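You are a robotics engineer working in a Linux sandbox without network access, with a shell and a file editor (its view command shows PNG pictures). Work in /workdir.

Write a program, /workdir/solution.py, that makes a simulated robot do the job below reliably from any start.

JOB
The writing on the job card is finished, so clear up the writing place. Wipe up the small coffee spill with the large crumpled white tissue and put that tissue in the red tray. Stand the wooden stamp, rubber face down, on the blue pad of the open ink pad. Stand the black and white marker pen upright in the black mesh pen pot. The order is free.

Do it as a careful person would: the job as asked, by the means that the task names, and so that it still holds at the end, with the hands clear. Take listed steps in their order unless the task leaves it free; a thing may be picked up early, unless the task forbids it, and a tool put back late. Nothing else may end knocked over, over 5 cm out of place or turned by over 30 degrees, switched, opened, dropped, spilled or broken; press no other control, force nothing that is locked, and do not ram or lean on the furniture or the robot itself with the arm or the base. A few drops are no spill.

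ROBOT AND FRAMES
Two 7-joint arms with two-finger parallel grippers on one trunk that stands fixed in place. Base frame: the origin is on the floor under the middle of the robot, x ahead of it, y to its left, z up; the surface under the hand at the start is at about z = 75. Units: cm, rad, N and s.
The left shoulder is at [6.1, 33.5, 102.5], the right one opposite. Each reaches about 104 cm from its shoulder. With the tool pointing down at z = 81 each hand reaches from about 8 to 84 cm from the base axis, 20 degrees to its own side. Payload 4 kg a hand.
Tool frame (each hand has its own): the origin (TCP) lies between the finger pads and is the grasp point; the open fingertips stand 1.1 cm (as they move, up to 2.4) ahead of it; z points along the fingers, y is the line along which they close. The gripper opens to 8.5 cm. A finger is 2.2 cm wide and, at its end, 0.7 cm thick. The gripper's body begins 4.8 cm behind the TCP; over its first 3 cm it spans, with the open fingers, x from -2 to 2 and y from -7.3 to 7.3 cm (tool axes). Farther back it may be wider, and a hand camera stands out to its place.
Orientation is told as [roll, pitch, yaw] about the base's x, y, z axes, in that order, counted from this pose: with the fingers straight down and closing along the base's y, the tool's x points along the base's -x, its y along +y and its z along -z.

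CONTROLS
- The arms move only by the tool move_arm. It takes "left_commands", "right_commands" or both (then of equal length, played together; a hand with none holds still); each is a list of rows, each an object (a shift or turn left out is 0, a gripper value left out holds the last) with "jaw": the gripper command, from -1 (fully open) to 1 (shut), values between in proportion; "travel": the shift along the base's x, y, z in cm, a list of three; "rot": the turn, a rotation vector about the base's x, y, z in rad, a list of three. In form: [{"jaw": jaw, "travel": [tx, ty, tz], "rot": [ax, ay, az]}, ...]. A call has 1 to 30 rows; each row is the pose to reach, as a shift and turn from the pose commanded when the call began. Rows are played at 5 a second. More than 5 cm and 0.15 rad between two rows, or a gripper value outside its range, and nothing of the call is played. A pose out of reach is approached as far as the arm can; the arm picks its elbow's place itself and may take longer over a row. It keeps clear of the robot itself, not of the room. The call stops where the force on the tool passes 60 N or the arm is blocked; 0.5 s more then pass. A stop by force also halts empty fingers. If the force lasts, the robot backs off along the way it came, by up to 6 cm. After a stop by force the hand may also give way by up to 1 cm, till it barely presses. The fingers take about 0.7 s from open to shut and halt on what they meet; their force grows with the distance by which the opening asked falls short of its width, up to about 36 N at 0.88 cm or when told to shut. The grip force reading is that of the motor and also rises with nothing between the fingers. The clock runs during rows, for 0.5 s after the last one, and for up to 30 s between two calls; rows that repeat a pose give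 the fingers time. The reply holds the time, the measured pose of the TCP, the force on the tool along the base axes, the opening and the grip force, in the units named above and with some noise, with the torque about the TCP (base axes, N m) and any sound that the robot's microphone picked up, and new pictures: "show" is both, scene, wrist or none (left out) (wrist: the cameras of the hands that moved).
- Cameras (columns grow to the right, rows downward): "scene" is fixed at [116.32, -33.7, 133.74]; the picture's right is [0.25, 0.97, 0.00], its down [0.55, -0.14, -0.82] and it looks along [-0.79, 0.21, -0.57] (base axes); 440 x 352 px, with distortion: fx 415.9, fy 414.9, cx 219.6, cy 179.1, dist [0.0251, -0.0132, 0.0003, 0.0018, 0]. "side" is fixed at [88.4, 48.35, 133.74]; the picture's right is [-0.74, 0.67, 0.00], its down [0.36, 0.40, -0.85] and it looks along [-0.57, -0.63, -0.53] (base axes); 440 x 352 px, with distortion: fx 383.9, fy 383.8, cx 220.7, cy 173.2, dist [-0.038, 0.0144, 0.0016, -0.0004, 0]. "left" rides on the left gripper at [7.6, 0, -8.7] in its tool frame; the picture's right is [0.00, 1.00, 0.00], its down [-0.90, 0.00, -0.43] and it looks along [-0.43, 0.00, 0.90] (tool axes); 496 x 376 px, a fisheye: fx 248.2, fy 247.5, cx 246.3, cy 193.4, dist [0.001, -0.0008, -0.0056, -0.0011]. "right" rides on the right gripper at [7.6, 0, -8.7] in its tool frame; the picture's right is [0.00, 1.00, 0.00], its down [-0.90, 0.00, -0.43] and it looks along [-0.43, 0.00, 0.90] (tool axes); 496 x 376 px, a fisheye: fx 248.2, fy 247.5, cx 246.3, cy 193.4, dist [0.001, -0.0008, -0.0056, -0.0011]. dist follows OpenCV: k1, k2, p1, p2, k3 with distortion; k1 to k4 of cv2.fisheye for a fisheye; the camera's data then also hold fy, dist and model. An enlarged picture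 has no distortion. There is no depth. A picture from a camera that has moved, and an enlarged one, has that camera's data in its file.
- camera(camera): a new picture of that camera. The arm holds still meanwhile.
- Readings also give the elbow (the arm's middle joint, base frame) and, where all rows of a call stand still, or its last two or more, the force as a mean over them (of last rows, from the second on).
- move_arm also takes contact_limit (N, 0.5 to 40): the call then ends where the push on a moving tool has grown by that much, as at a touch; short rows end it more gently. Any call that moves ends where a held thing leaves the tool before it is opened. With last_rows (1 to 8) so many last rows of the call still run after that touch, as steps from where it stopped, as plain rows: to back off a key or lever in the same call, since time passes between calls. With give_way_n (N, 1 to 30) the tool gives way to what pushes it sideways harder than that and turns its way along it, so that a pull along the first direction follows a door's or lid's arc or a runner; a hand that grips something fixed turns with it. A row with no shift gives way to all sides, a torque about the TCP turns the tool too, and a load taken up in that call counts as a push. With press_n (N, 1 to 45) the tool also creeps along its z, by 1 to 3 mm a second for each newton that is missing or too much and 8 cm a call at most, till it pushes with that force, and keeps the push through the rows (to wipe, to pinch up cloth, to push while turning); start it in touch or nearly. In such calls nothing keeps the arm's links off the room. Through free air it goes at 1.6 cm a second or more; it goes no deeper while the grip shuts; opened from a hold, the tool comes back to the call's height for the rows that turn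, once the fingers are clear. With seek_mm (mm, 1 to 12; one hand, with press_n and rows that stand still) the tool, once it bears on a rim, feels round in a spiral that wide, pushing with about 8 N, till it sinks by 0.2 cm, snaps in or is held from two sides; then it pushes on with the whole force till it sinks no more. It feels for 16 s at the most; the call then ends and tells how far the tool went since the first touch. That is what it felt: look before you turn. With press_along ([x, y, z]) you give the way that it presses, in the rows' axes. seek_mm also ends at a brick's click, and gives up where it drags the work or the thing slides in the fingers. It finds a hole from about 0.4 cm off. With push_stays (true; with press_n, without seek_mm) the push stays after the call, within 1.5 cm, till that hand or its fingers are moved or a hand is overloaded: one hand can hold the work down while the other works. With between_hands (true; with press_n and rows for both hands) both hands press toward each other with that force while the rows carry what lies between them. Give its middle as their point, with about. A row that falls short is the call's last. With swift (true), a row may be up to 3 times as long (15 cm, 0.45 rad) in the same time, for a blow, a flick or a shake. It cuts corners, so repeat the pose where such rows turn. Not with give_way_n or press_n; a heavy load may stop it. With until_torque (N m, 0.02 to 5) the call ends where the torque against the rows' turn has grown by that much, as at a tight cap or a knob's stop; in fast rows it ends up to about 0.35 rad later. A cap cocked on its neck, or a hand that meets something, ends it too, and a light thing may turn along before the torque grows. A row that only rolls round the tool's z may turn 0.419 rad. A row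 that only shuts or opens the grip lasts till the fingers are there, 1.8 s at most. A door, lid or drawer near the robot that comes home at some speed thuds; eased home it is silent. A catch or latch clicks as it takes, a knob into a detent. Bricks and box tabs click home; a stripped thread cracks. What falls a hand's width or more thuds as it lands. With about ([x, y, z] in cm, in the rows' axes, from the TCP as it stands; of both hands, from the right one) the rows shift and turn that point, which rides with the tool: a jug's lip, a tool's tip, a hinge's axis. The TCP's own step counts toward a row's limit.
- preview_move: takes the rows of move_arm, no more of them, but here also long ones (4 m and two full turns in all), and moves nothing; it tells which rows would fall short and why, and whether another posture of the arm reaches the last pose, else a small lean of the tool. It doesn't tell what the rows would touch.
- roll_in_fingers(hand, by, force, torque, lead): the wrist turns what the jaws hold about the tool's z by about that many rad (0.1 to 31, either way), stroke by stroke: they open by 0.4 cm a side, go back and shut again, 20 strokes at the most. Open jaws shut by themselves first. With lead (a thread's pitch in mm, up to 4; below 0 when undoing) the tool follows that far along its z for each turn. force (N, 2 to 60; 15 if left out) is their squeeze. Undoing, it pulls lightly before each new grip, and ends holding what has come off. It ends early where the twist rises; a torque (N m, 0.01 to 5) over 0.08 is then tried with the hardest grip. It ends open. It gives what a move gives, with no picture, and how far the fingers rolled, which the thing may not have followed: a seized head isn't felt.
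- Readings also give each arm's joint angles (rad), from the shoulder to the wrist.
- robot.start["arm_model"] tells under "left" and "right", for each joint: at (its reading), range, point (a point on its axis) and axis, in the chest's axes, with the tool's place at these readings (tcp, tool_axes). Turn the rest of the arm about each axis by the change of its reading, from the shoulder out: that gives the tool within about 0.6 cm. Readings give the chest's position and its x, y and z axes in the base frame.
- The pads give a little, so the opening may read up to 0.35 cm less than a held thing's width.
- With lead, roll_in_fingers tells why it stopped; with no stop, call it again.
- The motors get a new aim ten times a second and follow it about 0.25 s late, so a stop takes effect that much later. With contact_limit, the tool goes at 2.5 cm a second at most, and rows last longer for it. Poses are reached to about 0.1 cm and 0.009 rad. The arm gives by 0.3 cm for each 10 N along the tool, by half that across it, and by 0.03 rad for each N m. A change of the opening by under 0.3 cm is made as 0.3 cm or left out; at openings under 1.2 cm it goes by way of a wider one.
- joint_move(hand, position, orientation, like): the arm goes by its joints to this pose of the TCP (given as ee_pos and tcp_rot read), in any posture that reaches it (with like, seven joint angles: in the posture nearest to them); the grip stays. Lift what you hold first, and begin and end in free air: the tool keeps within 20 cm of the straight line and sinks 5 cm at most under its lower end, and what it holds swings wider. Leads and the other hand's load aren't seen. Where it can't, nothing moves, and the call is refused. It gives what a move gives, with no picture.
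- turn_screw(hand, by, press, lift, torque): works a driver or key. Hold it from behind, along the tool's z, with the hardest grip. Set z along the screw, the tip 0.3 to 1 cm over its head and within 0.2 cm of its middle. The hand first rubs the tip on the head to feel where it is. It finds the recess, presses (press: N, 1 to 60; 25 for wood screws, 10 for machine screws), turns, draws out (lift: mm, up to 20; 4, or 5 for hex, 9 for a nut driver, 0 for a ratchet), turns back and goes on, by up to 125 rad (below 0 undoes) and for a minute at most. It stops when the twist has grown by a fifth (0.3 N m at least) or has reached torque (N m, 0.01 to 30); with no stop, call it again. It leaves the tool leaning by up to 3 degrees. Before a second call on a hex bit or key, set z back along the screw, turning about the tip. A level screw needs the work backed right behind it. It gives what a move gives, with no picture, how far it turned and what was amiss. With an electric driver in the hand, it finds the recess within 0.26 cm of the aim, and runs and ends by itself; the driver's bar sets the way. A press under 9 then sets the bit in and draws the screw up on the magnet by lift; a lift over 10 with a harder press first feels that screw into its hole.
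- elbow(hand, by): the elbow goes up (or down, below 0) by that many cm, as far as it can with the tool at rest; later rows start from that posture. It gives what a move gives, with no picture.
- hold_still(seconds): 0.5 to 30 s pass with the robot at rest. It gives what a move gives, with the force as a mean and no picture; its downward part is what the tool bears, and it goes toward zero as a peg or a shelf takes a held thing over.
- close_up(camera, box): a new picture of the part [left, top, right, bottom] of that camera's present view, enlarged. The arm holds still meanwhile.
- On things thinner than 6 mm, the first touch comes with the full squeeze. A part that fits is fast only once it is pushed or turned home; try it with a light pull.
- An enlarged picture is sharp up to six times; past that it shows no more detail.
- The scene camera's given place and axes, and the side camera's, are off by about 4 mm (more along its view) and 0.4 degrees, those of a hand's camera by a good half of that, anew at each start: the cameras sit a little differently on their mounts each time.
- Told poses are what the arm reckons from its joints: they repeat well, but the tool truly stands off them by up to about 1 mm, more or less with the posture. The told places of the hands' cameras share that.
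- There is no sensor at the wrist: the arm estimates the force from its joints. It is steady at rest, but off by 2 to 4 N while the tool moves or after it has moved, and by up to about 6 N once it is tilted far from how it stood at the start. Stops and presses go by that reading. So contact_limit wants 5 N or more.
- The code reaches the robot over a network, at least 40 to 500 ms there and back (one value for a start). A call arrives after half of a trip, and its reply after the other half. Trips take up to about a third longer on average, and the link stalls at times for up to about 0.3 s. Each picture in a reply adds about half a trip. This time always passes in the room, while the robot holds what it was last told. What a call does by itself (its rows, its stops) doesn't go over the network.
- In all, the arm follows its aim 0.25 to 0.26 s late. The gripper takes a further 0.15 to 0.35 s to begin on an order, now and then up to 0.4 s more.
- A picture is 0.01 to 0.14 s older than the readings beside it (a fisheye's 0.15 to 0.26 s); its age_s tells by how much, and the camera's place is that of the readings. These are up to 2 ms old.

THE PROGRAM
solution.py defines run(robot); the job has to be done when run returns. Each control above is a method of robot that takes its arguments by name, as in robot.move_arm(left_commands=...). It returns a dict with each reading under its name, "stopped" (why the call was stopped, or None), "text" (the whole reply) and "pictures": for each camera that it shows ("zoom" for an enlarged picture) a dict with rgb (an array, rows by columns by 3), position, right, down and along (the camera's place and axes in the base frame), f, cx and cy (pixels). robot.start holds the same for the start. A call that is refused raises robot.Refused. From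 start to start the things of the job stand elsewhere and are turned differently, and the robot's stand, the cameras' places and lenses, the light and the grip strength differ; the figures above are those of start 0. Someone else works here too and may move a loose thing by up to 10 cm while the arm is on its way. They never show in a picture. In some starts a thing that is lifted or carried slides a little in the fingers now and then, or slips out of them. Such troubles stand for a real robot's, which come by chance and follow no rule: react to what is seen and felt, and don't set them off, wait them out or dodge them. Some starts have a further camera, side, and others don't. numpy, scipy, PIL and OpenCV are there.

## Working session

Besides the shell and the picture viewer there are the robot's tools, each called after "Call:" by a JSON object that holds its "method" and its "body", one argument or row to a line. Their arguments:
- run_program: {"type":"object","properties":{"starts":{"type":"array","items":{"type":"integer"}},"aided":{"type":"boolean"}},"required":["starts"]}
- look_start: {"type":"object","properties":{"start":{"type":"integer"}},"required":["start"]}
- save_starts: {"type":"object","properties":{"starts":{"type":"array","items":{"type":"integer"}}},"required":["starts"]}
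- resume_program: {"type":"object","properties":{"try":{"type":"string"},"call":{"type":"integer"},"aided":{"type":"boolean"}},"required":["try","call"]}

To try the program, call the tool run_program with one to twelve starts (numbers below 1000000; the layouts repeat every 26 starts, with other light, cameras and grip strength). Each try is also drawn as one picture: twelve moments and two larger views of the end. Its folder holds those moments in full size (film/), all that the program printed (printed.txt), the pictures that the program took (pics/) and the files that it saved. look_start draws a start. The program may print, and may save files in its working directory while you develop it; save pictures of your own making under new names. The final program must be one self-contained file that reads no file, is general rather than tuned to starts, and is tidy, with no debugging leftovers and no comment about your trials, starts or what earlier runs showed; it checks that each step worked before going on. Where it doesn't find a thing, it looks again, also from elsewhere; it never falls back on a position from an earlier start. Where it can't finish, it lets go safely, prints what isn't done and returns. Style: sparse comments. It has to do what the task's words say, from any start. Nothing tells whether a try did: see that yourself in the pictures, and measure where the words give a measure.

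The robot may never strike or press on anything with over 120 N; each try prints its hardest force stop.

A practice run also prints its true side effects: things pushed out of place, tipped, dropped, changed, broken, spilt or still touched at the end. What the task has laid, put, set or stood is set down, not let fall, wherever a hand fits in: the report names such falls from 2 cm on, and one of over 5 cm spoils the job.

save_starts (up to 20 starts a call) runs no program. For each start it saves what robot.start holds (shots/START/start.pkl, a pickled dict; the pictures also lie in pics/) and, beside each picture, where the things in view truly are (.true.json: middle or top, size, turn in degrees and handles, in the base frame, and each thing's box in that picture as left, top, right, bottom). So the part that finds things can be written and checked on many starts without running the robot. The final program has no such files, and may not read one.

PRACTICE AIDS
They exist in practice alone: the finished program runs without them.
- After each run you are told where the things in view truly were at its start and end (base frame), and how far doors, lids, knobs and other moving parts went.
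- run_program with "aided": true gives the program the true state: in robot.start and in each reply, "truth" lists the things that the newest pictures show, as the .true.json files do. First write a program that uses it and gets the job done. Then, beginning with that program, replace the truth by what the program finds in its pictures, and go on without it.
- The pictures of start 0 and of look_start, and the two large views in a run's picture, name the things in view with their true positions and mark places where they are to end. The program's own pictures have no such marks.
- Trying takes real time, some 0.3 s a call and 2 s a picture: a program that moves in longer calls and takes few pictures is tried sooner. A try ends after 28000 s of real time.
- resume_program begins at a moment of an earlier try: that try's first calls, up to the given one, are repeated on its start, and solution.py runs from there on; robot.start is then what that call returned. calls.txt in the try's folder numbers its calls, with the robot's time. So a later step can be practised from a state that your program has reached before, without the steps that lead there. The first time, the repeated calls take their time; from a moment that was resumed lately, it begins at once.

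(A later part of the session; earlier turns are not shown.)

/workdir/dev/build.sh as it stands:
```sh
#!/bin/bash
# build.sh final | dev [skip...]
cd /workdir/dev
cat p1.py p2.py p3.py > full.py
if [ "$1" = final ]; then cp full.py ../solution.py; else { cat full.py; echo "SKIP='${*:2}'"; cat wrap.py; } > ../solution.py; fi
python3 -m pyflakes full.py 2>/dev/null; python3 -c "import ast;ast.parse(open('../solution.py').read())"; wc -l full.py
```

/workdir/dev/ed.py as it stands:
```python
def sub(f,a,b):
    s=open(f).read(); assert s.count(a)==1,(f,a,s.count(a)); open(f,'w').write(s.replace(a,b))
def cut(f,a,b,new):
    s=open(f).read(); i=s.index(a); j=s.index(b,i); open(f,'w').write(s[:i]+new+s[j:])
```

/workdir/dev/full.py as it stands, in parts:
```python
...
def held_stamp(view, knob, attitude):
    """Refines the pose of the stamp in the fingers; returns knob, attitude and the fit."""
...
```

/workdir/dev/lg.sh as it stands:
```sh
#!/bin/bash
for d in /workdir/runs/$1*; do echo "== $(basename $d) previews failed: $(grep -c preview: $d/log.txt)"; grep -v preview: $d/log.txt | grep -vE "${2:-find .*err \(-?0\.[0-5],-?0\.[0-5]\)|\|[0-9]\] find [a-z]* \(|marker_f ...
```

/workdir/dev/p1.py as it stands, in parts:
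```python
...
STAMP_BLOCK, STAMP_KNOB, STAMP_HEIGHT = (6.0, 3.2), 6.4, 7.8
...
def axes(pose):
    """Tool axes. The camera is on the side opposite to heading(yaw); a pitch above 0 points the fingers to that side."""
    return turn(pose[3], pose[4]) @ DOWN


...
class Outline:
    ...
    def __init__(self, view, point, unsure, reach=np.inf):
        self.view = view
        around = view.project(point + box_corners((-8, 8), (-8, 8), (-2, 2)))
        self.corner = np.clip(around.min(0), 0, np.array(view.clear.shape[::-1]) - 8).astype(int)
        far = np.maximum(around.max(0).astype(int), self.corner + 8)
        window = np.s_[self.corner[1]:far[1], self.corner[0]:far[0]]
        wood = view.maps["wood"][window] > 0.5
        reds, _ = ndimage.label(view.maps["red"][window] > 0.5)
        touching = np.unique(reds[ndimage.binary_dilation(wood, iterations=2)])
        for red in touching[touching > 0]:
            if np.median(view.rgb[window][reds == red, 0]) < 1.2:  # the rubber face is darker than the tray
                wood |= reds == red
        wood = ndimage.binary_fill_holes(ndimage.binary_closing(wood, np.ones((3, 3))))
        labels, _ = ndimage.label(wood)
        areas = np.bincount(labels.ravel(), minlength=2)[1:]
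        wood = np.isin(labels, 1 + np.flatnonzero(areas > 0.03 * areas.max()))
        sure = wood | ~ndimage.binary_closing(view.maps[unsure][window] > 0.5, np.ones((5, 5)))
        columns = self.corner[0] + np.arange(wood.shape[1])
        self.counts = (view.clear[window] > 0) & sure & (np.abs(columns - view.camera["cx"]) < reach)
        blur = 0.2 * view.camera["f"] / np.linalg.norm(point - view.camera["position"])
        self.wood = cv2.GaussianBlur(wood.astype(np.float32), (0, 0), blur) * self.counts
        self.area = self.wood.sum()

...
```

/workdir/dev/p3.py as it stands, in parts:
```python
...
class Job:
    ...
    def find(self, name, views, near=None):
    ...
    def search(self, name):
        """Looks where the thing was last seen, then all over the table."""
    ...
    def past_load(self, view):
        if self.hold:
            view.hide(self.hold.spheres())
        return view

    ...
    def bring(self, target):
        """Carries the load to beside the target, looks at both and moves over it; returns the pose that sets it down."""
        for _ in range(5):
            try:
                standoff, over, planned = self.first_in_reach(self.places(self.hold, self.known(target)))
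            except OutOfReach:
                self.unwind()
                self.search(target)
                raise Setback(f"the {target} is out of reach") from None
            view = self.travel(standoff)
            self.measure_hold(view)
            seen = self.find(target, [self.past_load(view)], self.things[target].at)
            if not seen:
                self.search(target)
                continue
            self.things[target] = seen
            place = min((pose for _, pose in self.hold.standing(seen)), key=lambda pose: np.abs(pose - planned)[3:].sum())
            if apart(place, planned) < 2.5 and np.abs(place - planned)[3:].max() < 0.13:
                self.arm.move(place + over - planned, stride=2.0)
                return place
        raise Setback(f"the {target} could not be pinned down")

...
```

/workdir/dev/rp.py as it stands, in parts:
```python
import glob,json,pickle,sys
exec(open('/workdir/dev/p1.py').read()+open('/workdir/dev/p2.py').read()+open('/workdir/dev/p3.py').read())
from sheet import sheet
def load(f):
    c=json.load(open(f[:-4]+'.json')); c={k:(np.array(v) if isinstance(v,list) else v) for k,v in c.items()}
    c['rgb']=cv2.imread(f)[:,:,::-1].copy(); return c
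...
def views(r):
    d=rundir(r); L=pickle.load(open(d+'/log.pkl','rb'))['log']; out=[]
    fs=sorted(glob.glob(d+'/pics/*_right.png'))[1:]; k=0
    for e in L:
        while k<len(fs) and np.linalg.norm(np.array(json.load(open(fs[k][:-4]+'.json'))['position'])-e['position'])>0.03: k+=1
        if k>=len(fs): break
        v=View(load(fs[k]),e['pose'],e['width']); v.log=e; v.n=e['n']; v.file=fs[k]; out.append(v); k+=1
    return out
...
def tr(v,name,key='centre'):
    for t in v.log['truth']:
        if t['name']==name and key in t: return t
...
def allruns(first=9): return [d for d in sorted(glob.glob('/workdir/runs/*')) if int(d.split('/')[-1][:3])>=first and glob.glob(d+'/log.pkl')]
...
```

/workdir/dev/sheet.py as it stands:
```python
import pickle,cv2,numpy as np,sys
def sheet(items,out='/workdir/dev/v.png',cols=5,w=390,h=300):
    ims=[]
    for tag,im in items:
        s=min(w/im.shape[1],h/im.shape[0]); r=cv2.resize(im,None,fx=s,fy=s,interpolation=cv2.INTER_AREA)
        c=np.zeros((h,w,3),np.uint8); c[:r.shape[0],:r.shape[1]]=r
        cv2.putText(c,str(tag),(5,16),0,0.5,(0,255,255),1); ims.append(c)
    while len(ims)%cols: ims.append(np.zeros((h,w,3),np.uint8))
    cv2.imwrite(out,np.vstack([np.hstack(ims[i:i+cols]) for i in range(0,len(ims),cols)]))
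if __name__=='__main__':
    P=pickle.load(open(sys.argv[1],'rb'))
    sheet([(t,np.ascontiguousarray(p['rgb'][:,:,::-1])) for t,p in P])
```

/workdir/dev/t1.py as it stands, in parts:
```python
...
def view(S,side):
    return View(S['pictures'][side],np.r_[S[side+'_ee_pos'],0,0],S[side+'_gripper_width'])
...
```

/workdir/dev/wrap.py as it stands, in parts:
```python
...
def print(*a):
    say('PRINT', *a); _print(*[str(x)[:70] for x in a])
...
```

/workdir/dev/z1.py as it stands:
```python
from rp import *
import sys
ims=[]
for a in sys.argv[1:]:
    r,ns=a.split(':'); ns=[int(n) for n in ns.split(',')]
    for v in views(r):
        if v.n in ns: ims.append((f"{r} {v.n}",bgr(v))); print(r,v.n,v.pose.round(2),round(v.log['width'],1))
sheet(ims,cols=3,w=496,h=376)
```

View /workdir/dev/v.png

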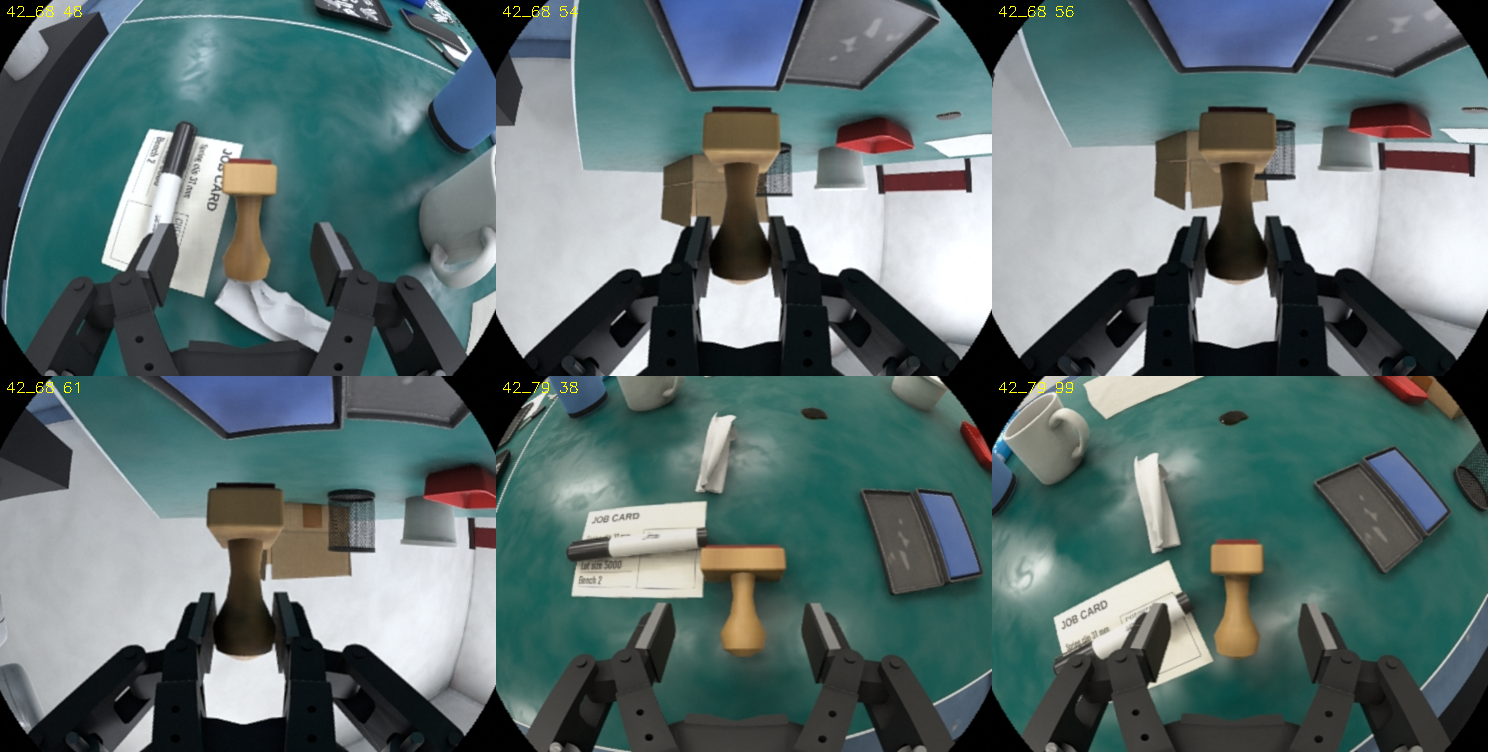

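```bash
cd /workdir/dev && cat > t42.py <<'E'
from rp import *
from multiprocessing import Pool
import sys
def job(d):
    cv2.setNumThreads(1); out=[]; prev=None
    L=pickle.load(open(d+'/log.pkl','rb'))['log']
    if not any(e['hold'] and e['hold']['name']=='stamp' for e in L): return out
    for v in views(d):
        h=v.log['hold']; t=tr(v,'rubber stamp')
        if not h or h['name']!='stamp' or not t or not h.get('standoff',1) or v.width<1: prev=None; continue
        if prev is None: prev=h
        h=prev
        if v.pose[2]>100: continue
        tool=axes(v.pose); knob=h['foot']+STAMP_KNOB*h['attitude'][:,2]
        k,a,s=held_stamp(v,v.pose[:3]+tool@knob,tool@h['attitude'])
        mid=k-(STAMP_KNOB-3.9)*a[:,2]; mid0=v.pose[:3]+tool@(h['foot']+3.9*h['attitude'][:,2])
        out.append((d.split('/')[-1],v.n,round(v.pose[4],2),round(s,2),round(float(np.linalg.norm(mid-t['centre'])),1),round(float(np.linalg.norm(mid0-t['centre'])),1),round(np.degrees(np.arccos(min(1,a[2,2])))),t['tilt']))
    return out
if __name__=='__main__':
    with Pool(2) as p: R=sum(p.map(job,allruns(30)),[])
    pickle.dump(R,open(sys.argv[1],'wb'))
E
time python3 t42.py a.pkl
python3 - <<'E'
from ed import *
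sub('/workdir/dev/p1.py','''        columns = self.corner[0] + np.arange(wood.shape[1])
        self.counts = (view.clear[window] > 0) & sure & (np.abs(columns - view.camera["cx"]) < reach)
''','''        beyond = np.abs(self.corner[0] + np.arange(wood.shape[1]) - view.camera["cx"]) - reach
        backed = (wood & (np.abs(beyond) < 1)).any(1, keepdims=True)  # rows with something brown behind the stamp
        self.counts = (view.clear[window] > 0) & sure & (beyond < 0) & ~backed
''')
E
python3 t42.py b.pkl; python3 - <<'E'
import pickle,numpy as np
A,B=[pickle.load(open('/workdir/dev/'+f,'rb')) for f in ('a.pkl','b.pkl')]
print(len(A))
for a,b in zip(A,B):
    ea,eb=[r[4] if r[3]>0.7 else r[5] for r in (a,b)]
    if abs(ea-eb)>0.25 or eb>1.2: print(a,b[3:])
E
```

```text
multiprocessing.pool.RemoteTraceback: 
"""
Traceback (most recent call last):
  File "/workdir/dev/t42.py", line 10, in job
    if not h or h['name']!='stamp' or not t or not h.get('standoff',1) or v.width<1: prev=None; continue
                                                                          ^^^^^^^
AttributeError: 'View' object has no attribute 'width'
"""

The above exception was the direct cause of the following exception:

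Traceback (most recent call last):
  File "/workdir/dev/t42.py", line 20, in <module>
    with Pool(2) as p: R=sum(p.map(job,allruns(30)),[])
                             ~~~~~^^^^^^^^^^^^^^^^^
AttributeError: 'View' object has no attribute 'width'

real	0m14.159s
user	0m17.547s
sys	0m4.437s
multiprocessing.pool.RemoteTraceback: 
"""
Traceback (most recent call last):
  File "/workdir/dev/t42.py", line 10, in job
    if not h or h['name']!='stamp' or not t or not h.get('standoff',1) or v.width<1: prev=None; continue
                                                                          ^^^^^^^
AttributeError: 'View' object has no attribute 'width'
"""

The above exception was the direct cause of the following exception:

Traceback (most recent call last):
  File "/workdir/dev/t42.py", line 20, in <module>
    with Pool(2) as p: R=sum(p.map(job,allruns(30)),[])
                             ~~~~~^^^^^^^^^^^^^^^^^
AttributeError: 'View' object has no attribute 'width'
Traceback (most recent call last):
  File "<stdin>", line 2, in <module>
FileNotFoundError: [Errno 2] No such file or directory: '/workdir/dev/a.pkl'
```

```bash
cd /workdir/dev && sed -i "s/v.width<1/v.log['width']<1/" t42.py && python3 t42.py b.pkl && sed -i 's/ & (beyond < 0) & ~backed/ \& (beyond < 0) #XX/' p1.py && python3 t42.py a.pkl; sed -i 's/ & (beyond < 0) #XX/ \& (beyond < 0) \& ~backed/' p1.py; grep -n "backed" p1.py; python3 - <<'E'
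import pickle,numpy as np
A,B=[pickle.load(open('/workdir/dev/'+f,'rb')) for f in ('a.pkl','b.pkl')]
print(len(A))
for a,b in zip(A,B):
    ea,eb=[r[4] if r[3]>0.7 else r[5] for r in (a,b)]
    if abs(ea-eb)>0.25 or eb>1.2: print(*[str(x) for x in a],'|',*[str(x) for x in b[3:]])
E
```

```text
394:        backed = (wood & (np.abs(beyond) < 1)).any(1, keepdims=True)  # rows with something brown behind the stamp
395:        self.counts = (view.clear[window] > 0) & sure & (beyond < 0) & ~backed
71
034_start52 15 -0.0 0.59 1.2 3.3 60 12 | 0.59 1.2 3.3 60 12
035_start78 38 -1.11 0.87 1.5 0.3 34 3 | 0.79 0.6 0.3 0 3
036_start79 39 -0.78 0.69 1.0 4.3 71 113 | 0.01 4.2 4.3 0 113
042_start68 54 -1.11 0.85 1.9 0.3 45 2 | 0.83 0.6 0.3 0 2
042_start68 56 -1.25 0.85 1.4 0.3 24 10 | 0.77 0.5 0.3 8 10
042_start68 61 -1.25 0.78 0.9 0.3 21 10 | 0.74 0.2 0.3 8 10
042_start68 66 -1.25 0.78 0.7 0.3 18 11 | 0.73 0.3 0.3 8 11
042_start68 71 -1.24 0.78 0.8 0.3 21 11 | 0.72 0.3 0.3 7 11
042_start68 77 -1.25 0.76 1.4 0.5 24 18 | 0.71 0.4 0.5 7 18
042_start68 82 -1.25 0.74 1.8 0.7 25 23 | 0.72 0.6 0.7 8 23
042_start68 87 -1.25 0.73 1.5 0.7 24 23 | 0.67 0.5 0.7 8 23
042_start68 92 -1.25 0.75 1.1 0.7 22 23 | 0.62 0.5 0.7 8 23
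042_start68 97 -1.25 0.74 1.8 0.5 31 28 | 0.75 0.5 0.5 8 28
```

```bash
cd /workdir/dev && ./lg.sh 034_start52 'zzzz' 30 | tail -n +10 | cut -c1-150; python3 z1.py 34_52:15,16,17
```

```text
[28|6] CHECK marker_first False {'centre': [50.0, 11.0, 75.9], 'tilt': 0, 'yaw': 90.0}
[28|7] plan 0.2 (37,11,82)(-30,0) (50,-19,83)(-4,0)
[34|8] find stamp (37.1,11.5,81.4) y77 s0.87   err (-0.4,0.0) 1d
[36|9] find stamp (37.1,11.5,81.4) y76 s0.88   err (-0.4,-0.0) 0d
[42|12] grip 0 -> 3.15 at (37.06,11.45,81.57)
[44|14] plan 0.2 (50,-19,83)(-6,0)
[49|15] held stamp w 2.68 foot (56.0,-19.3,80.4) tilt 0 T [58.2, -19.5, 86.8] tilt 12 foot [82.6, 90.9]
[49|15] find pad (50.0,-18.6,76.4) y100 s0.95   err (-0.3,-0.1) 0d
[56|18] grip 7.0 -> 6.99 at (50.02,-18.66,80.65)
[60|20] find pad (50.1,-18.6,76.4) y100 s0.78   err (-0.2,-0.1) 0d
[60|20] find stamp (52.6,-19.3,82.8) y83 s0.82   err (-0.1,-0.3) -0d
[60|20] CHECK stamp_is_on_pad False {'centre': [52.7, -19.0, 80.4], 'tilt': 4, 'yaw': 83.0}
[60|21] plan 0.1 (53,-19,83)(-30,0) (50,-19,83)(-13,0)
[63|22] find stamp (52.5,-19.0,82.8) y83 s0.82   err (-0.2,-0.0) -0d
[65|23] find stamp (52.6,-19.0,82.8) y84 s0.83   err (-0.1,-0.0) 1d
[71|26] grip 0 -> 3.12 at (52.57,-18.99,82.87)
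[73|28] plan 0.1 (50,-19,83)(-14,0)
[76|29] held stamp w 3.12 foot (56.1,-20.0,80.1) tilt 0 T [56.1, -20.0, 84.4] tilt 4 foot [80.4, 88.5]
[76|29] find pad (50.0,-18.6,76.4) y100 s0.95   err (-0.3,-0.1) 0d
[84|33] grip 7.0 -> 6.99 at (49.89,-18.62,82.85)
[88|35] find pad (50.1,-18.7,76.4) y100 s0.93   err (-0.2,-0.2) 0d
[88|35] find stamp (50.0,-18.5,82.8) y103 s0.86   err (-0.3,-0.1) 1d
34_52 15 [ 55.96 -19.31  86.94  -0.11  -0.  ] 2.7
```

```bash
cd /workdir/dev && python3 - <<'E'
from ed import *
sub('p3.py','''returns the pose that sets it down."""
        for _ in range(5):''','''returns the pose that sets it down."""
        searched = None
        for _ in range(5):''')
sub('p3.py','''            seen = self.find(target, [self.past_load(view)], self.things[target].at)
            if not seen:
                self.search(target)
                continue
''','''            seen = self.find(target, [self.past_load(view)], self.things[target].at) or searched
            if not seen:
                searched = self.search(target)
                continue
''')
E
./build.sh dev rigid drop:ti shift
```

```text
1313 full.py
```

Call:
{"method": "run_program", "body": {
  "starts": [53,57,62,70,77,90],
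  "aided": true
}}

```text
start 53: the program ran to its end; ended at 157 s after 57 calls; force stops 0; side effects: none; picture: runs/043_start53/film.png
truly, at the start (base frame, cm): large crumpled tissue middle [55.1, 3.1, 76.3], its own corners [[60.7, 2.7, 77.1], [57.2, 1.9, 75.4], [50.2, 4.5, 75.0], [49.9, 4.6, 77.1]], 29% lying open; reject tray top [62.7, -47.6, 75.4], turned -6.0 degrees; rubber stamp middle [31.5, -12.2, 78.9], turned 178.0 degrees; ink pad top [43.9, -21.8, 76.4], turned 0.0 degrees; marker pen middle [45.0, 11.0, 75.9], turned 90.0 degrees; pen pot top [38.8, -37.9, 75.4], turned 33.0 degrees; pen pot middle [38.8, -37.9, 79.9], turned 33.0 degrees; job card middle [45.0, 11.0, 75.0], turned -94.0 degrees; flask cup middle [74.0, 25.0, 98.2], turned 90.0 degrees; ink pad middle [43.9, -18.2, 75.8], turned 0.0 degrees; packing carton right flap middle [62.3, -56.3, 86.3], turned to 5.0 degrees (shut -90.0, open 60.0); mug middle [69.0, 11.0, 79.7], turned -130.0 degrees; vacuum flask middle [74.0, 25.0, 87.6], turned 90.0 degrees; white tub lid middle [75.0, -35.0, 82.9], turned 90.0 degrees; red reject tray middle [62.7, -47.6, 76.4], turned -6.0 degrees; white parts tub middle [75.0, -35.0, 79.0], turned 90.0 degrees
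truly, at the end (base frame, cm): large crumpled tissue middle [62.6, -49.2, 76.1], its own corners [[65.1, -48.4, 75.5], [63.6, -48.2, 75.4], [61.4, -48.4, 75.4], [59.6, -51.1, 78.2]], 15% lying open; reject tray top [62.7, -47.6, 75.4], turned -6.0 degrees; rubber stamp middle [31.5, -12.2, 78.9], turned 178.0 degrees; ink pad top [43.9, -21.8, 76.4], turned 0.0 degrees; marker pen middle [45.0, 11.0, 75.9], turned 90.0 degrees; pen pot top [38.8, -37.9, 75.4], turned 33.0 degrees; packing carton right flap middle [62.3, -56.3, 86.3], turned to 5.0 degrees (shut -90.0, open 60.0); red reject tray middle [62.7, -47.6, 76.4], turned -6.0 degrees; white tub lid middle [75.0, -35.0, 82.9], turned 90.0 degrees; packing carton back flap middle [52.5, -70.5, 86.8], turned to 4.0 degrees (shut -90.0, open 60.0); white parts tub middle [75.0, -35.0, 79.0], turned 90.0 degrees; packing carton front flap middle [73.7, -69.4, 86.7], turned to 6.0 degrees (shut -90.0, open 60.0); pen pot middle [38.8, -37.9, 79.9], turned 33.0 degrees; packing carton middle [63.0, -70.0, 78.1], turned 93.0 degrees; packing carton left flap middle [63.8, -83.8, 86.3], turned to 7.0 degrees (shut -90.0, open 60.0); ink pad middle [43.9, -18.2, 75.8], turned 0.0 degrees
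truly, parts that move: packing carton right flap turns from -90 (shut) to 60 (open) degrees: 5 at the start, 5 to 5 on the way, 5 at the end; packing carton back flap turns from -90 (shut) to 60 (open) degrees: 4 at the start, 4 to 4 on the way, 4 at the end; packing carton front flap turns from -90 (shut) to 60 (open) degrees: 6 at the start, 6 to 6 on the way, 6 at the end; packing carton left flap turns from -90 (shut) to 60 (open) degrees: 7 at the start, 7 to 7 on the way, 7 at the end
Setback: the held thing left the tool
The writing place is cleared.

start 57: the program ran to its end; ended at 186 s after 60 calls; force stops 0; side effects: none; picture: runs/043_start57/film.png
truly, at the start (base frame, cm): large crumpled tissue middle [50.1, 8.1, 76.3], its own corners [[55.7, 7.7, 77.1], [52.2, 6.9, 75.4], [45.2, 9.5, 75.0], [44.9, 9.6, 77.1]], 29% lying open; reject tray top [52.6, -24.1, 75.4], turned -81.0 degrees; rubber stamp middle [25.1, 15.2, 78.9], turned 27.0 degrees; ink pad top [37.6, -12.7, 76.4], turned 75.0 degrees; marker pen middle [40.0, 16.0, 75.9], turned 90.0 degrees; pen pot top [54.0, -39.5, 75.4], turned -9.0 degrees; packing carton right flap middle [57.3, -51.4, 86.3], turned to 5.0 degrees (shut -90.0, open 60.0); pen pot middle [54.0, -39.5, 79.9], turned -9.0 degrees; white tub lid middle [70.0, -30.0, 82.9], turned 90.0 degrees; white parts tub middle [70.0, -30.0, 79.0], turned 90.0 degrees; red reject tray middle [52.6, -24.1, 76.4], turned -81.0 degrees; packing carton back flap middle [47.5, -65.5, 86.8], turned to 4.0 degrees (shut -90.0, open 60.0); flask cup middle [69.0, 30.0, 98.2], turned 90.0 degrees; packing carton front flap middle [68.7, -64.4, 86.7], turned to 6.0 degrees (shut -90.0, open 60.0); job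 card middle [40.0, 16.0, 75.0], turned -94.0 degrees; packing carton middle [58.0, -65.0, 78.1], turned 93.0 degrees
truly, at the end (base frame, cm): large crumpled tissue middle [53.6, -23.7, 75.9], its own corners [[56.0, -26.5, 75.4], [53.2, -25.5, 76.5], [52.8, -23.2, 75.4], [52.3, -22.7, 75.7]], 12% lying open; reject tray top [52.6, -24.1, 75.4], turned -81.0 degrees; rubber stamp middle [25.1, 15.2, 78.9], turned 27.0 degrees; ink pad top [37.6, -12.7, 76.4], turned 75.0 degrees; marker pen middle [40.0, 16.0, 75.9], turned 90.0 degrees; pen pot top [54.0, -39.5, 75.4], turned -9.0 degrees; red reject tray middle [52.6, -24.1, 76.4], turned -81.0 degrees; pen pot middle [54.0, -39.5, 79.9], turned -9.0 degrees; white tub lid middle [70.0, -30.0, 82.9], turned 90.0 degrees; white parts tub middle [70.0, -30.0, 79.0], turned 90.0 degrees; ink pad middle [34.1, -11.8, 75.8], turned 75.0 degrees; packing carton right flap middle [57.3, -51.4, 86.3], turned to 5.0 degrees (shut -90.0, open 60.0); clear clip base middle [54.2, 51.0, 75.6], turned -3.0 degrees; clear clip base middle [54.0, 60.1, 75.6], turned 78.0 degrees; flask cup middle [69.0, 30.0, 98.2], turned 90.0 degrees; clear clip base middle [54.6, 48.1, 75.7], turned 179.0 degrees
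truly, parts that move: packing carton right flap turns from -90 (shut) to 60 (open) degrees: 5 at the start, 5 to 5 on the way, 5 at the end; packing carton back flap turns from -90 (shut) to 60 (open) degrees: 4 at the start, 4 to 4 on the way, 4 at the end; packing carton front flap turns from -90 (shut) to 60 (open) degrees: 6 at the start, 6 to 6 on the way, 6 at the end
Setback: the held thing left the tool
The writing place is cleared.

start 62: the program ran to its end; ended at 171 s after 55 calls; force stops 0; side effects: pack carton back was changed; used tissue was laid on the spill, not wiped over it; picture: runs/043_start62/film.png
truly, at the start (base frame, cm): large crumpled tissue middle [55.1, 3.1, 76.3], its own corners [[60.7, 2.7, 77.1], [57.2, 1.9, 75.4], [50.2, 4.5, 75.0], [49.9, 4.6, 77.1]], 29% lying open; reject tray top [55.1, -34.5, 75.4], turned -101.0 degrees; rubber stamp middle [32.5, -25.1, 78.9], turned 126.0 degrees; ink pad top [41.2, -8.3, 76.4], turned -119.0 degrees; marker pen middle [45.0, 11.0, 75.9], turned 90.0 degrees; pen pot top [43.4, -52.5, 75.4], turned 19.0 degrees; packing carton right flap middle [62.3, -56.3, 86.3], turned to 5.0 degrees (shut -90.0, open 60.0); red reject tray middle [55.1, -34.5, 76.4], turned -101.0 degrees; pen pot middle [43.4, -52.5, 79.9], turned 19.0 degrees; white tub lid middle [75.0, -35.0, 82.9], turned 90.0 degrees; flask cup middle [74.0, 25.0, 98.2], turned 90.0 degrees; mug middle [69.0, 11.0, 79.7], turned -130.0 degrees; white parts tub middle [75.0, -35.0, 79.0], turned 90.0 degrees; packing carton back flap middle [52.5, -70.5, 86.8], turned to 4.0 degrees (shut -90.0, open 60.0); ink pad middle [44.4, -10.1, 75.8], turned -119.0 degrees; job card middle [45.0, 11.0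, 75.0], turned -94.0 degrees
truly, at the end (base frame, cm): large crumpled tissue middle [55.6, -33.4, 75.9], its own corners [[55.3, -35.5, 75.4], [55.2, -35.0, 75.6], [57.8, -31.5, 76.1], [55.6, -30.3, 75.8]], 9% lying open; reject tray top [55.1, -34.5, 75.4], turned -101.0 degrees; rubber stamp middle [32.5, -25.1, 78.9], turned 126.0 degrees; ink pad top [41.2, -8.3, 76.4], turned -119.0 degrees; marker pen middle [45.0, 11.0, 75.9], turned 90.0 degrees; pen pot top [43.4, -52.5, 75.4], turned 19.0 degrees; red reject tray middle [55.1, -34.5, 76.4], turned -101.0 degrees; white tub lid middle [75.0, -35.0, 82.9], turned 90.0 degrees; white parts tub middle [75.0, -35.0, 79.0], turned 90.0 degrees; packing carton right flap middle [65.2, -57.4, 86.3], turned to 5.0 degrees (shut -90.0, open 60.0); pen pot middle [43.4, -52.5, 79.9], turned 19.0 degrees; ink pad middle [44.4, -10.1, 75.8], turned -119.0 degrees; packing carton back flap middle [58.2, -71.1, 85.7], turned to -37.3 degrees (shut -90.0, open 60.0); clear clip base middle [59.0, 55.1, 75.6], turned 78.0 degrees; clear clip base middle [59.2, 46.0, 75.6], turned -3.0 degrees; clear clip base middle [60.9, 53.5, 75.7], turned -86.0 degrees
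truly, parts that move: packing carton right flap turns from -90 (shut) to 60 (open) degrees: 5 at the start, 5 to 5 on the way, 5 at the end; packing carton back flap turns from -90 (shut) to 60 (open) degrees: 4 at the start, -37.3 to 4 on the way, -37.3 at the end; packing carton front flap turns from -90 (shut) to 60 (open) degrees: 6 at the start, 6 to 6.3 on the way, 6.3 at the end; packing carton left flap turns from -90 (shut) to 60 (open) degrees: 7 at the start, 7 to 7.1 on the way, 7.1 at the end
Setback: the held thing left the tool
The writing place is cleared.

start 70: the program ran to its end; ended at 234 s after 80 calls; force stops 0; side effects: none; picture: runs/043_start70/film.png
truly, at the start (base frame, cm): large crumpled tissue middle [55.1, -1.9, 76.3], its own corners [[60.7, -2.3, 77.1], [57.2, -3.1, 75.4], [50.2, -0.5, 75.0], [49.9, -0.4, 77.1]], 29% lying open; reject tray top [57.1, -28.3, 75.4], turned 69.0 degrees; rubber stamp middle [35.0, 0.5, 78.9], turned -85.0 degrees; ink pad top [38.2, -22.9, 76.4], turned 43.0 degrees; marker pen middle [45.0, 6.0, 75.9], turned 90.0 degrees; pen pot top [39.9, -42.1, 75.4], turned 90.0 degrees; packing carton right flap middle [62.3, -61.3, 86.3], turned to 5.0 degrees (shut -90.0, open 60.0); pen pot middle [39.9, -42.1, 79.9], turned 90.0 degrees; flask cup middle [74.0, 20.0, 98.2], turned 90.0 degrees; white tub lid middle [75.0, -40.0, 82.9], turned 90.0 degrees; packing carton back flap middle [52.5, -75.5, 86.8], turned to 4.0 degrees (shut -90.0, open 60.0); job card middle [45.0, 6.0, 75.0], turned -94.0 degrees; red reject tray middle [57.1, -28.3, 76.4], turned 69.0 degrees; white parts tub middle [75.0, -40.0, 79.0], turned 90.0 degrees; vacuum flask middle [74.0, 20.0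, 87.6], turned 90.0 degrees; mug middle [69.0, 6.0, 79.7], turned -130.0 degrees
truly, at the end (base frame, cm): large crumpled tissue middle [56.7, -25.5, 75.8], its own corners [[59.1, -24.9, 75.7], [57.0, -25.6, 75.5], [55.9, -26.2, 75.0], [55.8, -27.7, 76.3]], 7% lying open; reject tray top [58.8, -29.0, 75.5], turned 66.0 degrees; rubber stamp middle [35.0, 0.5, 78.9], turned -85.0 degrees; ink pad top [38.2, -22.9, 76.4], turned 43.0 degrees; marker pen middle [45.0, 6.0, 75.9], turned 90.0 degrees; pen pot top [39.9, -42.1, 75.4], turned 90.0 degrees; red reject tray middle [58.8, -29.0, 76.5], turned 66.0 degrees; white tub lid middle [75.0, -40.0, 82.9], turned 90.0 degrees; pen pot middle [39.9, -42.1, 79.9], turned 90.0 degrees; white parts tub middle [75.0, -40.0, 79.0], turned 90.0 degrees; ink pad middle [35.7, -20.3, 75.8], turned 43.0 degrees; packing carton right flap middle [62.3, -61.3, 86.3], turned to 5.0 degrees (shut -90.0, open 60.0); clear clip base middle [59.0, 50.1, 75.6], turned 78.0 degrees; clip thumb lever middle [57.7, 63.6, 75.8], turned to -0.0 degrees (shut 0.0, open 8.0); wiping cloth middle [86.8, -9.8, 75.1], its own corners [[99.3, -19.6, 75.1], [96.8, 2.1, 75.1], [75.0, -0.4, 75.1], [77.5, -22.0, 75.1]], 100% lying open; clear clip base middle [60.9, 48.5, 75.7], turned -86.0 degrees
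truly, parts that move: packing carton right flap turns from -90 (shut) to 60 (open) degrees: 5 at the start, 5 to 5 on the way, 5 at the end; packing carton back flap turns from -90 (shut) to 60 (open) degrees: 4 at the start, 4 to 4 on the way, 4 at the end; packing carton front flap turns from -90 (shut) to 60 (open) degrees: 6 at the start, 6 to 6 on the way, 6 at the end; clip thumb lever turns from 0 (shut) to 8 (open) degrees: -0 at the start, -0 to -0 on the way, -0 at the end; clip thumb lever turns from 0 (shut) to 8 (open) degrees: -0 at the start, -0 to -0 on the way, -0 at the end; clip thumb lever turns from 0 (shut) to 8 (open) degrees: -0 at the start, -0 to -0 on the way, -0 at the end
Setback: the held thing left the tool
Setback: the tray is not to be seen
Setback: the tissue is not in the fingers
The writing place is cleared.

start 77: the program ran to its end; ended at 252 s after 73 calls; force stops 0; side effects: used tissue was laid on the spill, not wiped over it; picture: runs/043_start77/film.png
truly, at the start (base frame, cm): large crumpled tissue middle [55.1, 3.1, 76.3], its own corners [[60.7, 2.7, 77.1], [57.2, 1.9, 75.4], [50.2, 4.5, 75.0], [49.9, 4.6, 77.1]], 29% lying open; reject tray top [48.5, -16.5, 75.4], turned -71.0 degrees; rubber stamp middle [36.9, 14.0, 78.9], turned 76.0 degrees; ink pad top [33.8, -18.7, 76.4], turned -1.0 degrees; marker pen middle [45.0, 11.0, 75.9], turned 90.0 degrees; pen pot top [59.2, -48.9, 75.4], turned -73.0 degrees; flask cup middle [74.0, 25.0, 98.2], turned 90.0 degrees; job card middle [45.0, 11.0, 75.0], turned -94.0 degrees; mug middle [69.0, 11.0, 79.7], turned -130.0 degrees; red reject tray middle [48.5, -16.5, 76.4], turned -71.0 degrees; vacuum flask middle [74.0, 25.0, 87.6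], turned 90.0 degrees; ink pad middle [33.8, -15.1, 75.8], turned -1.0 degrees; pen pot middle [59.2, -48.9, 79.9], turned -73.0 degrees; white tub lid middle [75.0, -35.0, 82.9], turned 90.0 degrees; packing carton right flap middle [62.3, -56.3, 86.3], turned to 5.0 degrees (shut -90.0, open 60.0); white parts tub middle [75.0, -35.0, 79.0], turned 90.0 degrees
truly, at the end (base frame, cm): large crumpled tissue middle [64.9, -7.5, 75.7], its own corners [[70.6, -6.4, 75.0], [68.8, -8.7, 77.0], [59.4, -9.5, 75.0], [59.7, -6.9, 75.0]], 34% lying open; reject tray top [48.5, -16.5, 75.4], turned -71.0 degrees; rubber stamp middle [36.9, 14.0, 78.9], turned 76.0 degrees; ink pad top [33.8, -18.7, 76.4], turned -1.0 degrees; marker pen middle [45.0, 11.0, 75.9], turned 90.0 degrees; pen pot top [59.2, -48.9, 75.4], turned -73.0 degrees; flask cup middle [74.0, 25.0, 98.2], turned 90.0 degrees; job card middle [45.0, 11.0, 75.0], turned -94.0 degrees; mug middle [69.0, 11.0, 79.7], turned -130.0 degrees; vacuum flask middle [74.0, 25.0, 87.6], turned 90.0 degrees; red reject tray middle [48.5, -16.5, 76.4], turned -71.0 degrees; clear clip base middle [59.0, 55.1, 75.6], turned 78.0 degrees; clear clip base middle [59.2, 46.0, 75.6], turned -3.0 degrees; clear clip base middle [60.9, 53.5, 75.7], turned -86.0 degrees; clear clip base middle [61.1, 50.1, 75.7], turned -21.0 degrees; clear clip base middle [59.6, 43.1, 75.7], turned 179.0 degrees
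truly, parts that move: packing carton right flap turns from -90 (shut) to 60 (open) degrees: 5 at the start, 5 to 5 on the way, 5 at the end; packing carton back flap turns from -90 (shut) to 60 (open) degrees: 4 at the start, 4 to 4 on the way, 4 at the end; packing carton front flap turns from -90 (shut) to 60 (open) degrees: 6 at the start, 6 to 6 on the way, 6 at the end
Setback: the held thing left the tool
Setback: the spill is not to be seen
Setback: the spill is not to be seen
Setback: the spill is not to be seen
Setback: the spill is not to be seen
Setback: the spill is not to be seen
Setback: the spill is not to be seen
Not done: the tissue is not in the tray; the spill is not wiped up

start 90: the program ran to its end; ended at 175 s after 59 calls; force stops 0; side effects: none; picture: runs/043_start90/film.png
truly, at the start (base frame, cm): large crumpled tissue middle [60.1, 3.2, 76.3], its own corners [[65.7, 2.7, 77.1], [62.2, 1.9, 75.4], [55.2, 4.5, 75.0], [54.9, 4.6, 77.1]], 29% lying open; reject tray top [66.8, -26.8, 75.4], turned 21.0 degrees; rubber stamp middle [58.5, -8.4, 78.9], turned 10.0 degrees; ink pad top [42.5, -15.2, 76.4], turned 96.0 degrees; marker pen middle [50.0, 11.0, 75.9], turned 90.0 degrees; pen pot top [55.7, -42.5, 75.4], turned 0.0 degrees; job card middle [50.0, 11.0, 75.0], turned -94.0 degrees; pen pot middle [55.7, -42.5, 79.9], turned 0.0 degrees; mug middle [74.0, 11.0, 79.7], turned -130.0 degrees; flask cup middle [79.0, 25.0, 98.2], turned 90.0 degrees; ink pad middle [38.9, -15.6, 75.8], turned 96.0 degrees; vacuum flask middle [79.0, 25.0, 87.6], turned 90.0 degrees; red reject tray middle [66.8, -26.8, 76.4], turned 21.0 degrees; packing carton right flap middle [67.3, -56.3, 86.3], turned to 5.0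 degrees (shut -90.0, open 60.0); white tub lid middle [80.0, -35.0, 82.9], turned 90.0 degrees; white parts tub middle [80.0, -35.0, 79.0], turned 90.0 degrees
truly, at the end (base frame, cm): large crumpled tissue middle [66.5, -26.0, 76.0], its own corners [[68.5, -27.3, 75.4], [66.2, -27.2, 75.4], [65.4, -26.8, 75.4], [64.3, -23.6, 77.6]], 15% lying open; reject tray top [66.8, -26.8, 75.4], turned 21.0 degrees; rubber stamp middle [58.5, -8.4, 78.9], turned 10.0 degrees; ink pad top [42.5, -15.2, 76.4], turned 96.0 degrees; marker pen middle [50.0, 11.0, 75.9], turned 90.0 degrees; pen pot top [55.7, -42.5, 75.4], turned 0.0 degrees; red reject tray middle [66.8, -26.8, 76.4], turned 21.0 degrees; white tub lid middle [80.0, -35.0, 82.9], turned 90.0 degrees; pen pot middle [55.7, -42.5, 79.9], turned 0.0 degrees; white parts tub middle [80.0, -35.0, 79.0], turned 90.0 degrees; packing carton right flap middle [67.3, -56.3, 86.3], turned to 5.0 degrees (shut -90.0, open 60.0); ink pad middle [38.9, -15.6, 75.8], turned 96.0 degrees; wiping cloth middle [91.8, -4.8, 75.1], its own corners [[104.3, -14.6, 75.1], [101.8, 7.1, 75.1], [80.0, 4.6, 75.1], [82.5, -17.0, 75.1]], 100% lying open; mug middle [74.0, 11.0, 79.7], turned -130.0 degrees; clear clip base middle [64.0, 55.1, 75.6], turned 78.0 degrees; clear clip base middle [64.2, 46.0, 75.6], turned -3.0 degrees
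truly, parts that move: packing carton right flap turns from -90 (shut) to 60 (open) degrees: 5 at the start, 5 to 5 on the way, 5 at the end; packing carton back flap turns from -90 (shut) to 60 (open) degrees: 4 at the start, 4 to 4 on the way, 4 at the end
Setback: the held thing left the tool
The writing place is cleared.
```

```bash
cd /workdir/dev && ./lg.sh 043_start62 'zzzz' 60 | tail -n +10 | cut -c1-170; ./lg.sh 043_start70 'zzzz' 70 | tail -n +10 | cut -c1-170
```

```text
[28|6] CHECK marker_first False {'centre': [45.0, 11.0, 75.9], 'tilt': 0, 'yaw': 90.0}
[34|7] find spill (62.8,-9.7,75.0) y0 s1.00   
[34|8] plan 3.1 (44,-1,78)(-163,30) (62,-10,79)(-180,0)
[40|9] find tissue (55.3,3.1,76.4) y171 s0.79  (10.3,2.4) err (0.2,0.0)
[40|10] plan 6.4 (58,3,78)(-9,0) (63,-10,79)(0,0)
[47|11] find tissue (55.2,2.9,76.4) y169 s0.95  (10.3,2.5) err (0.1,-0.2)
[51|12] find tissue (55.2,3.0,76.4) y169 s0.96  (10.2,2.4) err (0.1,-0.1)
[56|15] grip 0 -> 0.19 at (57.92,2.42,78.35)
[58|17] INJECT drop tissue [62.95, -8.02, 87.31] 0.0 [([60.2, -8.0, 75.7], None, None)]
[58|17] PRINT Setback: the held thing left the tool
[68|20] find tray (55.1,-34.6,75.4) y80 s0.94   err (0.0,-0.1) 1d
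[68|20] CHECK tissue_is_in_tray False {'centre': [60.2, -8.1, 75.5]}
[71|21] find spill None 
[77|23] find spill None 
[80|24] find spill None 
[83|25] find spill (48.4,-62.2,75.0) y0 s0.83   
[87|26] find tissue (60.3,-7.9,76.4) y142 s0.91  (9.9,3.2) err (0.1,0.2)
[87|27] plan 14.5 (57,-6,78)(-218,30) (47,-61,79)(-45,-26)
[93|28] find tissue (60.4,-8.1,76.4) y142 s0.98  (9.8,3.3) err (0.2,0.0)
[96|29] find tissue (60.3,-8.0,76.4) y141 s0.90  (9.7,3.2) err (0.1,0.1)
[106|32] grip 0 -> 0.24 at (57.45,-5.70,78.06)
[138|41] plan 15.7 (39,-64,89)(-90,0)
[142|42] stain 0.00 (48.4,-62.2,75.0) 1.00
[142|43] plan 27.6 (42,-69,89)(-210,0)
[148|44] stain 0.00 (48.4,-62.2,75.0) 0.96
[148|45] plan 1.1 (55,-34,80)(-270,0)
[156|47] held tissue w 0.24 foot (65.1,-33.5,86.4) tilt 0 T [65.2, -32.0, 86.9] tilt None foot None
[156|47] find tray (55.0,-34.6,75.4) y80 s0.89   err (-0.1,-0.1) 1d
[165|50] grip 4.0 -> 4.03 at (55.01,-34.07,79.57)
[168|51] in tray? True ([55.6, -33.4, 75.9], 'local', '(1.3,-0.3,0.5)', 'top', 77.3)
[170|52] find tray (55.2,-34.7,75.4) y80 s0.94   err (0.1,-0.2) 1d
[170|52] in tray? True ([55.6, -33.4, 75.9], 'local', '(1.3,-0.1,0.5)', 'top', 77.3)
[170|52] CHECK tissue_is_in_tray True {'centre': [55.6, -33.4, 75.9]}
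[171|53] PRINT The writing place is cleared.
[28|6] CHECK marker_first False {'centre': [45.0, 6.0, 75.9], 'tilt': 0, 'yaw': 90.0}
[34|7] find spill (62.8,-14.8,75.0) y0 s1.00   
[34|8] plan 0.1 (57,-8,78)(-166,30) (62,-15,79)(-180,0)
[40|9] find tissue None 
[43|10] find tissue (55.3,-1.7,76.4) y169 s0.78  (10.1,2.6) err (0.2,0.2)
[43|11] plan 5.0 (52,-1,78)(-191,15) (62,-15,79)(-180,0)
[48|12] find tissue (55.3,-1.8,76.4) y168 s0.93  (10.4,2.6) err (0.2,0.1)
[52|13] find tissue (55.4,-1.8,76.4) y167 s0.93  (10.2,2.6) err (0.3,0.1)
[58|16] grip 0 -> 0.17 at (52.01,-0.92,78.27)
[85|24] plan 14.0 (63,-6,89)(-195,0)
[88|25] stain 2.54 (63.1,-13.4,75.0) 1.00
[113|32] plan 14.0 (63,-6,89)(-195,0)
[115|33] stain 0.00 (62.8,-14.8,75.0) 1.00
[115|34] plan 14.0 (59,-23,89)(-195,0)
[118|35] stain 0.00 (62.8,-14.8,75.0) 1.00
[118|36] plan 0.7 (65,-27,79)(-120,0)
[118|37] INJECT drop tissue [56.45, -23.21, 89.91] 0.0 [([56.3, -25.3, 75.9], None, None)]
[118|37] PRINT Setback: the held thing left the tool
[130|40] find tray None 
[130|40] in tray? False ([56.3, -25.3, 75.9], 'local', '(-3.3,8.4,0.5)', 'top', 77.3)
[130|40] CHECK tissue_is_in_tray False {'centre': [56.3, -25.3, 75.9]}
[132|41] find tissue (56.4,-25.2,75.8) y69 s0.91  (5.7,3.2) err (0.1,0.1)
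[132|42] plan 0.3 (56,-27,77)(-111,30) (66,-26,79)(-120,0)
[137|43] find tissue (56.3,-25.5,75.8) y65 s0.93  (5.2,3.3) err (-0.0,-0.2)
[141|44] find tissue (56.3,-25.5,75.8) y66 s0.90  (5.3,3.1) err (0.0,-0.2)
[148|48]   TRUTH moved tray (57.2,-28.3,76.4) -> (59.2,-29.2,76.6) tilt 3 tcp [55.88, -26.97, 78.42]
[148|48]   TRUTH moved tissue (56.3,-25.3,75.9) -> (57.5,-25.5,76.3) tilt None tcp [55.88, -26.97, 78.42]
[148|48]   stop: stopped in row 1 (right hand): the held thing left the tool; the commanded pose  [55.88, -26.97, 78.42] [-5.8, 2.
[148|48] grip 0 -> 0.4 at (55.88,-26.97,78.42)
[149|50] plan 0.3 (66,-25,79)(-120,0)
[152|51]   TRUTH moved tray (59.0,-29.1,78.6) -> (58.5,-25.5,88.1) tilt 31 tcp [56.0, -22.12, 89.73]
[152|51] held tissue w 0.36 foot (56.1,-21.9,86.4) tilt 0 T [56.6, -21.9, 86.7] tilt None foot None
[152|51] find tray None 
[155|52]   TRUTH moved tray (58.5,-25.5,88.1) -> (66.8,-31.1,100.4) tilt 31 tcp [64.28, -27.81, 102.0]
[155|52] find tray None 
[160|53]   TRUTH moved tray (66.8,-31.1,100.4) -> (44.7,-36.8,112.4) tilt 31 tcp [41.95, -39.94, 114.0]
[164|54]   TRUTH moved tray (44.7,-36.8,112.4) -> (57.6,-10.1,110.4) tilt 31 tcp [55.96, -13.9, 112.06]
[164|54] find tray None 
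[168|55]   TRUTH moved tray (57.6,-10.1,110.4) -> (39.6,7.8,112.4) tilt 31 tcp [37.94, 4.05, 114.05]
[168|55] find tray None 
[171|56]   TRUTH moved tray (39.6,7.8,112.4) -> (33.5,-15.7,108.4) tilt 31 tcp [29.93, -17.95, 110.01]
[171|56] find tray None 
[176|57]   TRUTH moved tray (33.5,-15.7,108.4) -> (63.5,-39.8,110.4) tilt 31 tcp [59.97, -42.01, 112.03]
[176|57] find tray None 
[180|58]   TRUTH moved tray (63.5,-39.8,110.4) -> (51.7,-21.8,112.4) tilt 31 tcp [47.97, -19.97, 114.0]
[180|58] find tray None 
[185|59]   TRUTH moved tray (51.7,-21.8,112.4) -> (50.8,10.2,108.9) tilt 45 tcp [49.99, 5.99, 110.06]
[185|59] find tray None 
[185|59] PRINT Setback: the tray is not to be seen
[193|61]   TRUTH moved tray (50.8,10.2,108.9) -> (58.9,-29.1,80.2) tilt 9 tcp [55.63, -26.91, 82.43]
[200|64] grip 2.82 -> 2.83 at (55.61,-26.86,78.77)
[208|67] find tray (58.8,-29.3,75.4) y66 s0.84   err (-0.0,-0.3) -0d
[211|68] find tissue (58.0,-24.6,75.8) y-140 s0.44  (2.0,1.6) err (1.3,0.9)
[211|69] plan 10.5 (57,-25,81)(-140,30) (59,-28,79)(-120,0)
[218|70] find tissue (58.1,-24.3,75.8) y48 s0.52  (2.0,1.8) err (1.4,1.2)
[222|71] find tissue (58.0,-24.3,75.8) y65 s0.50  (1.9,1.7) err (1.3,1.2)
[228|74] grip 0 -> 0.0 at (57.15,-25.21,80.55)
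[228|74] PRINT Setback: the tissue is not in the fingers
[232|77] find tray (58.7,-28.9,75.4) y66 s0.94   err (-0.1,0.1) -0d
[232|77] in tray? True ([56.7, -25.5, 75.8], 'local', '(2.2,3.3,0.4)', 'top', 77.5)
[232|77] CHECK tissue_is_in_tray True {'centre': [56.7, -25.5, 75.8]}
[233|78] PRINT The writing place is cleared.
```

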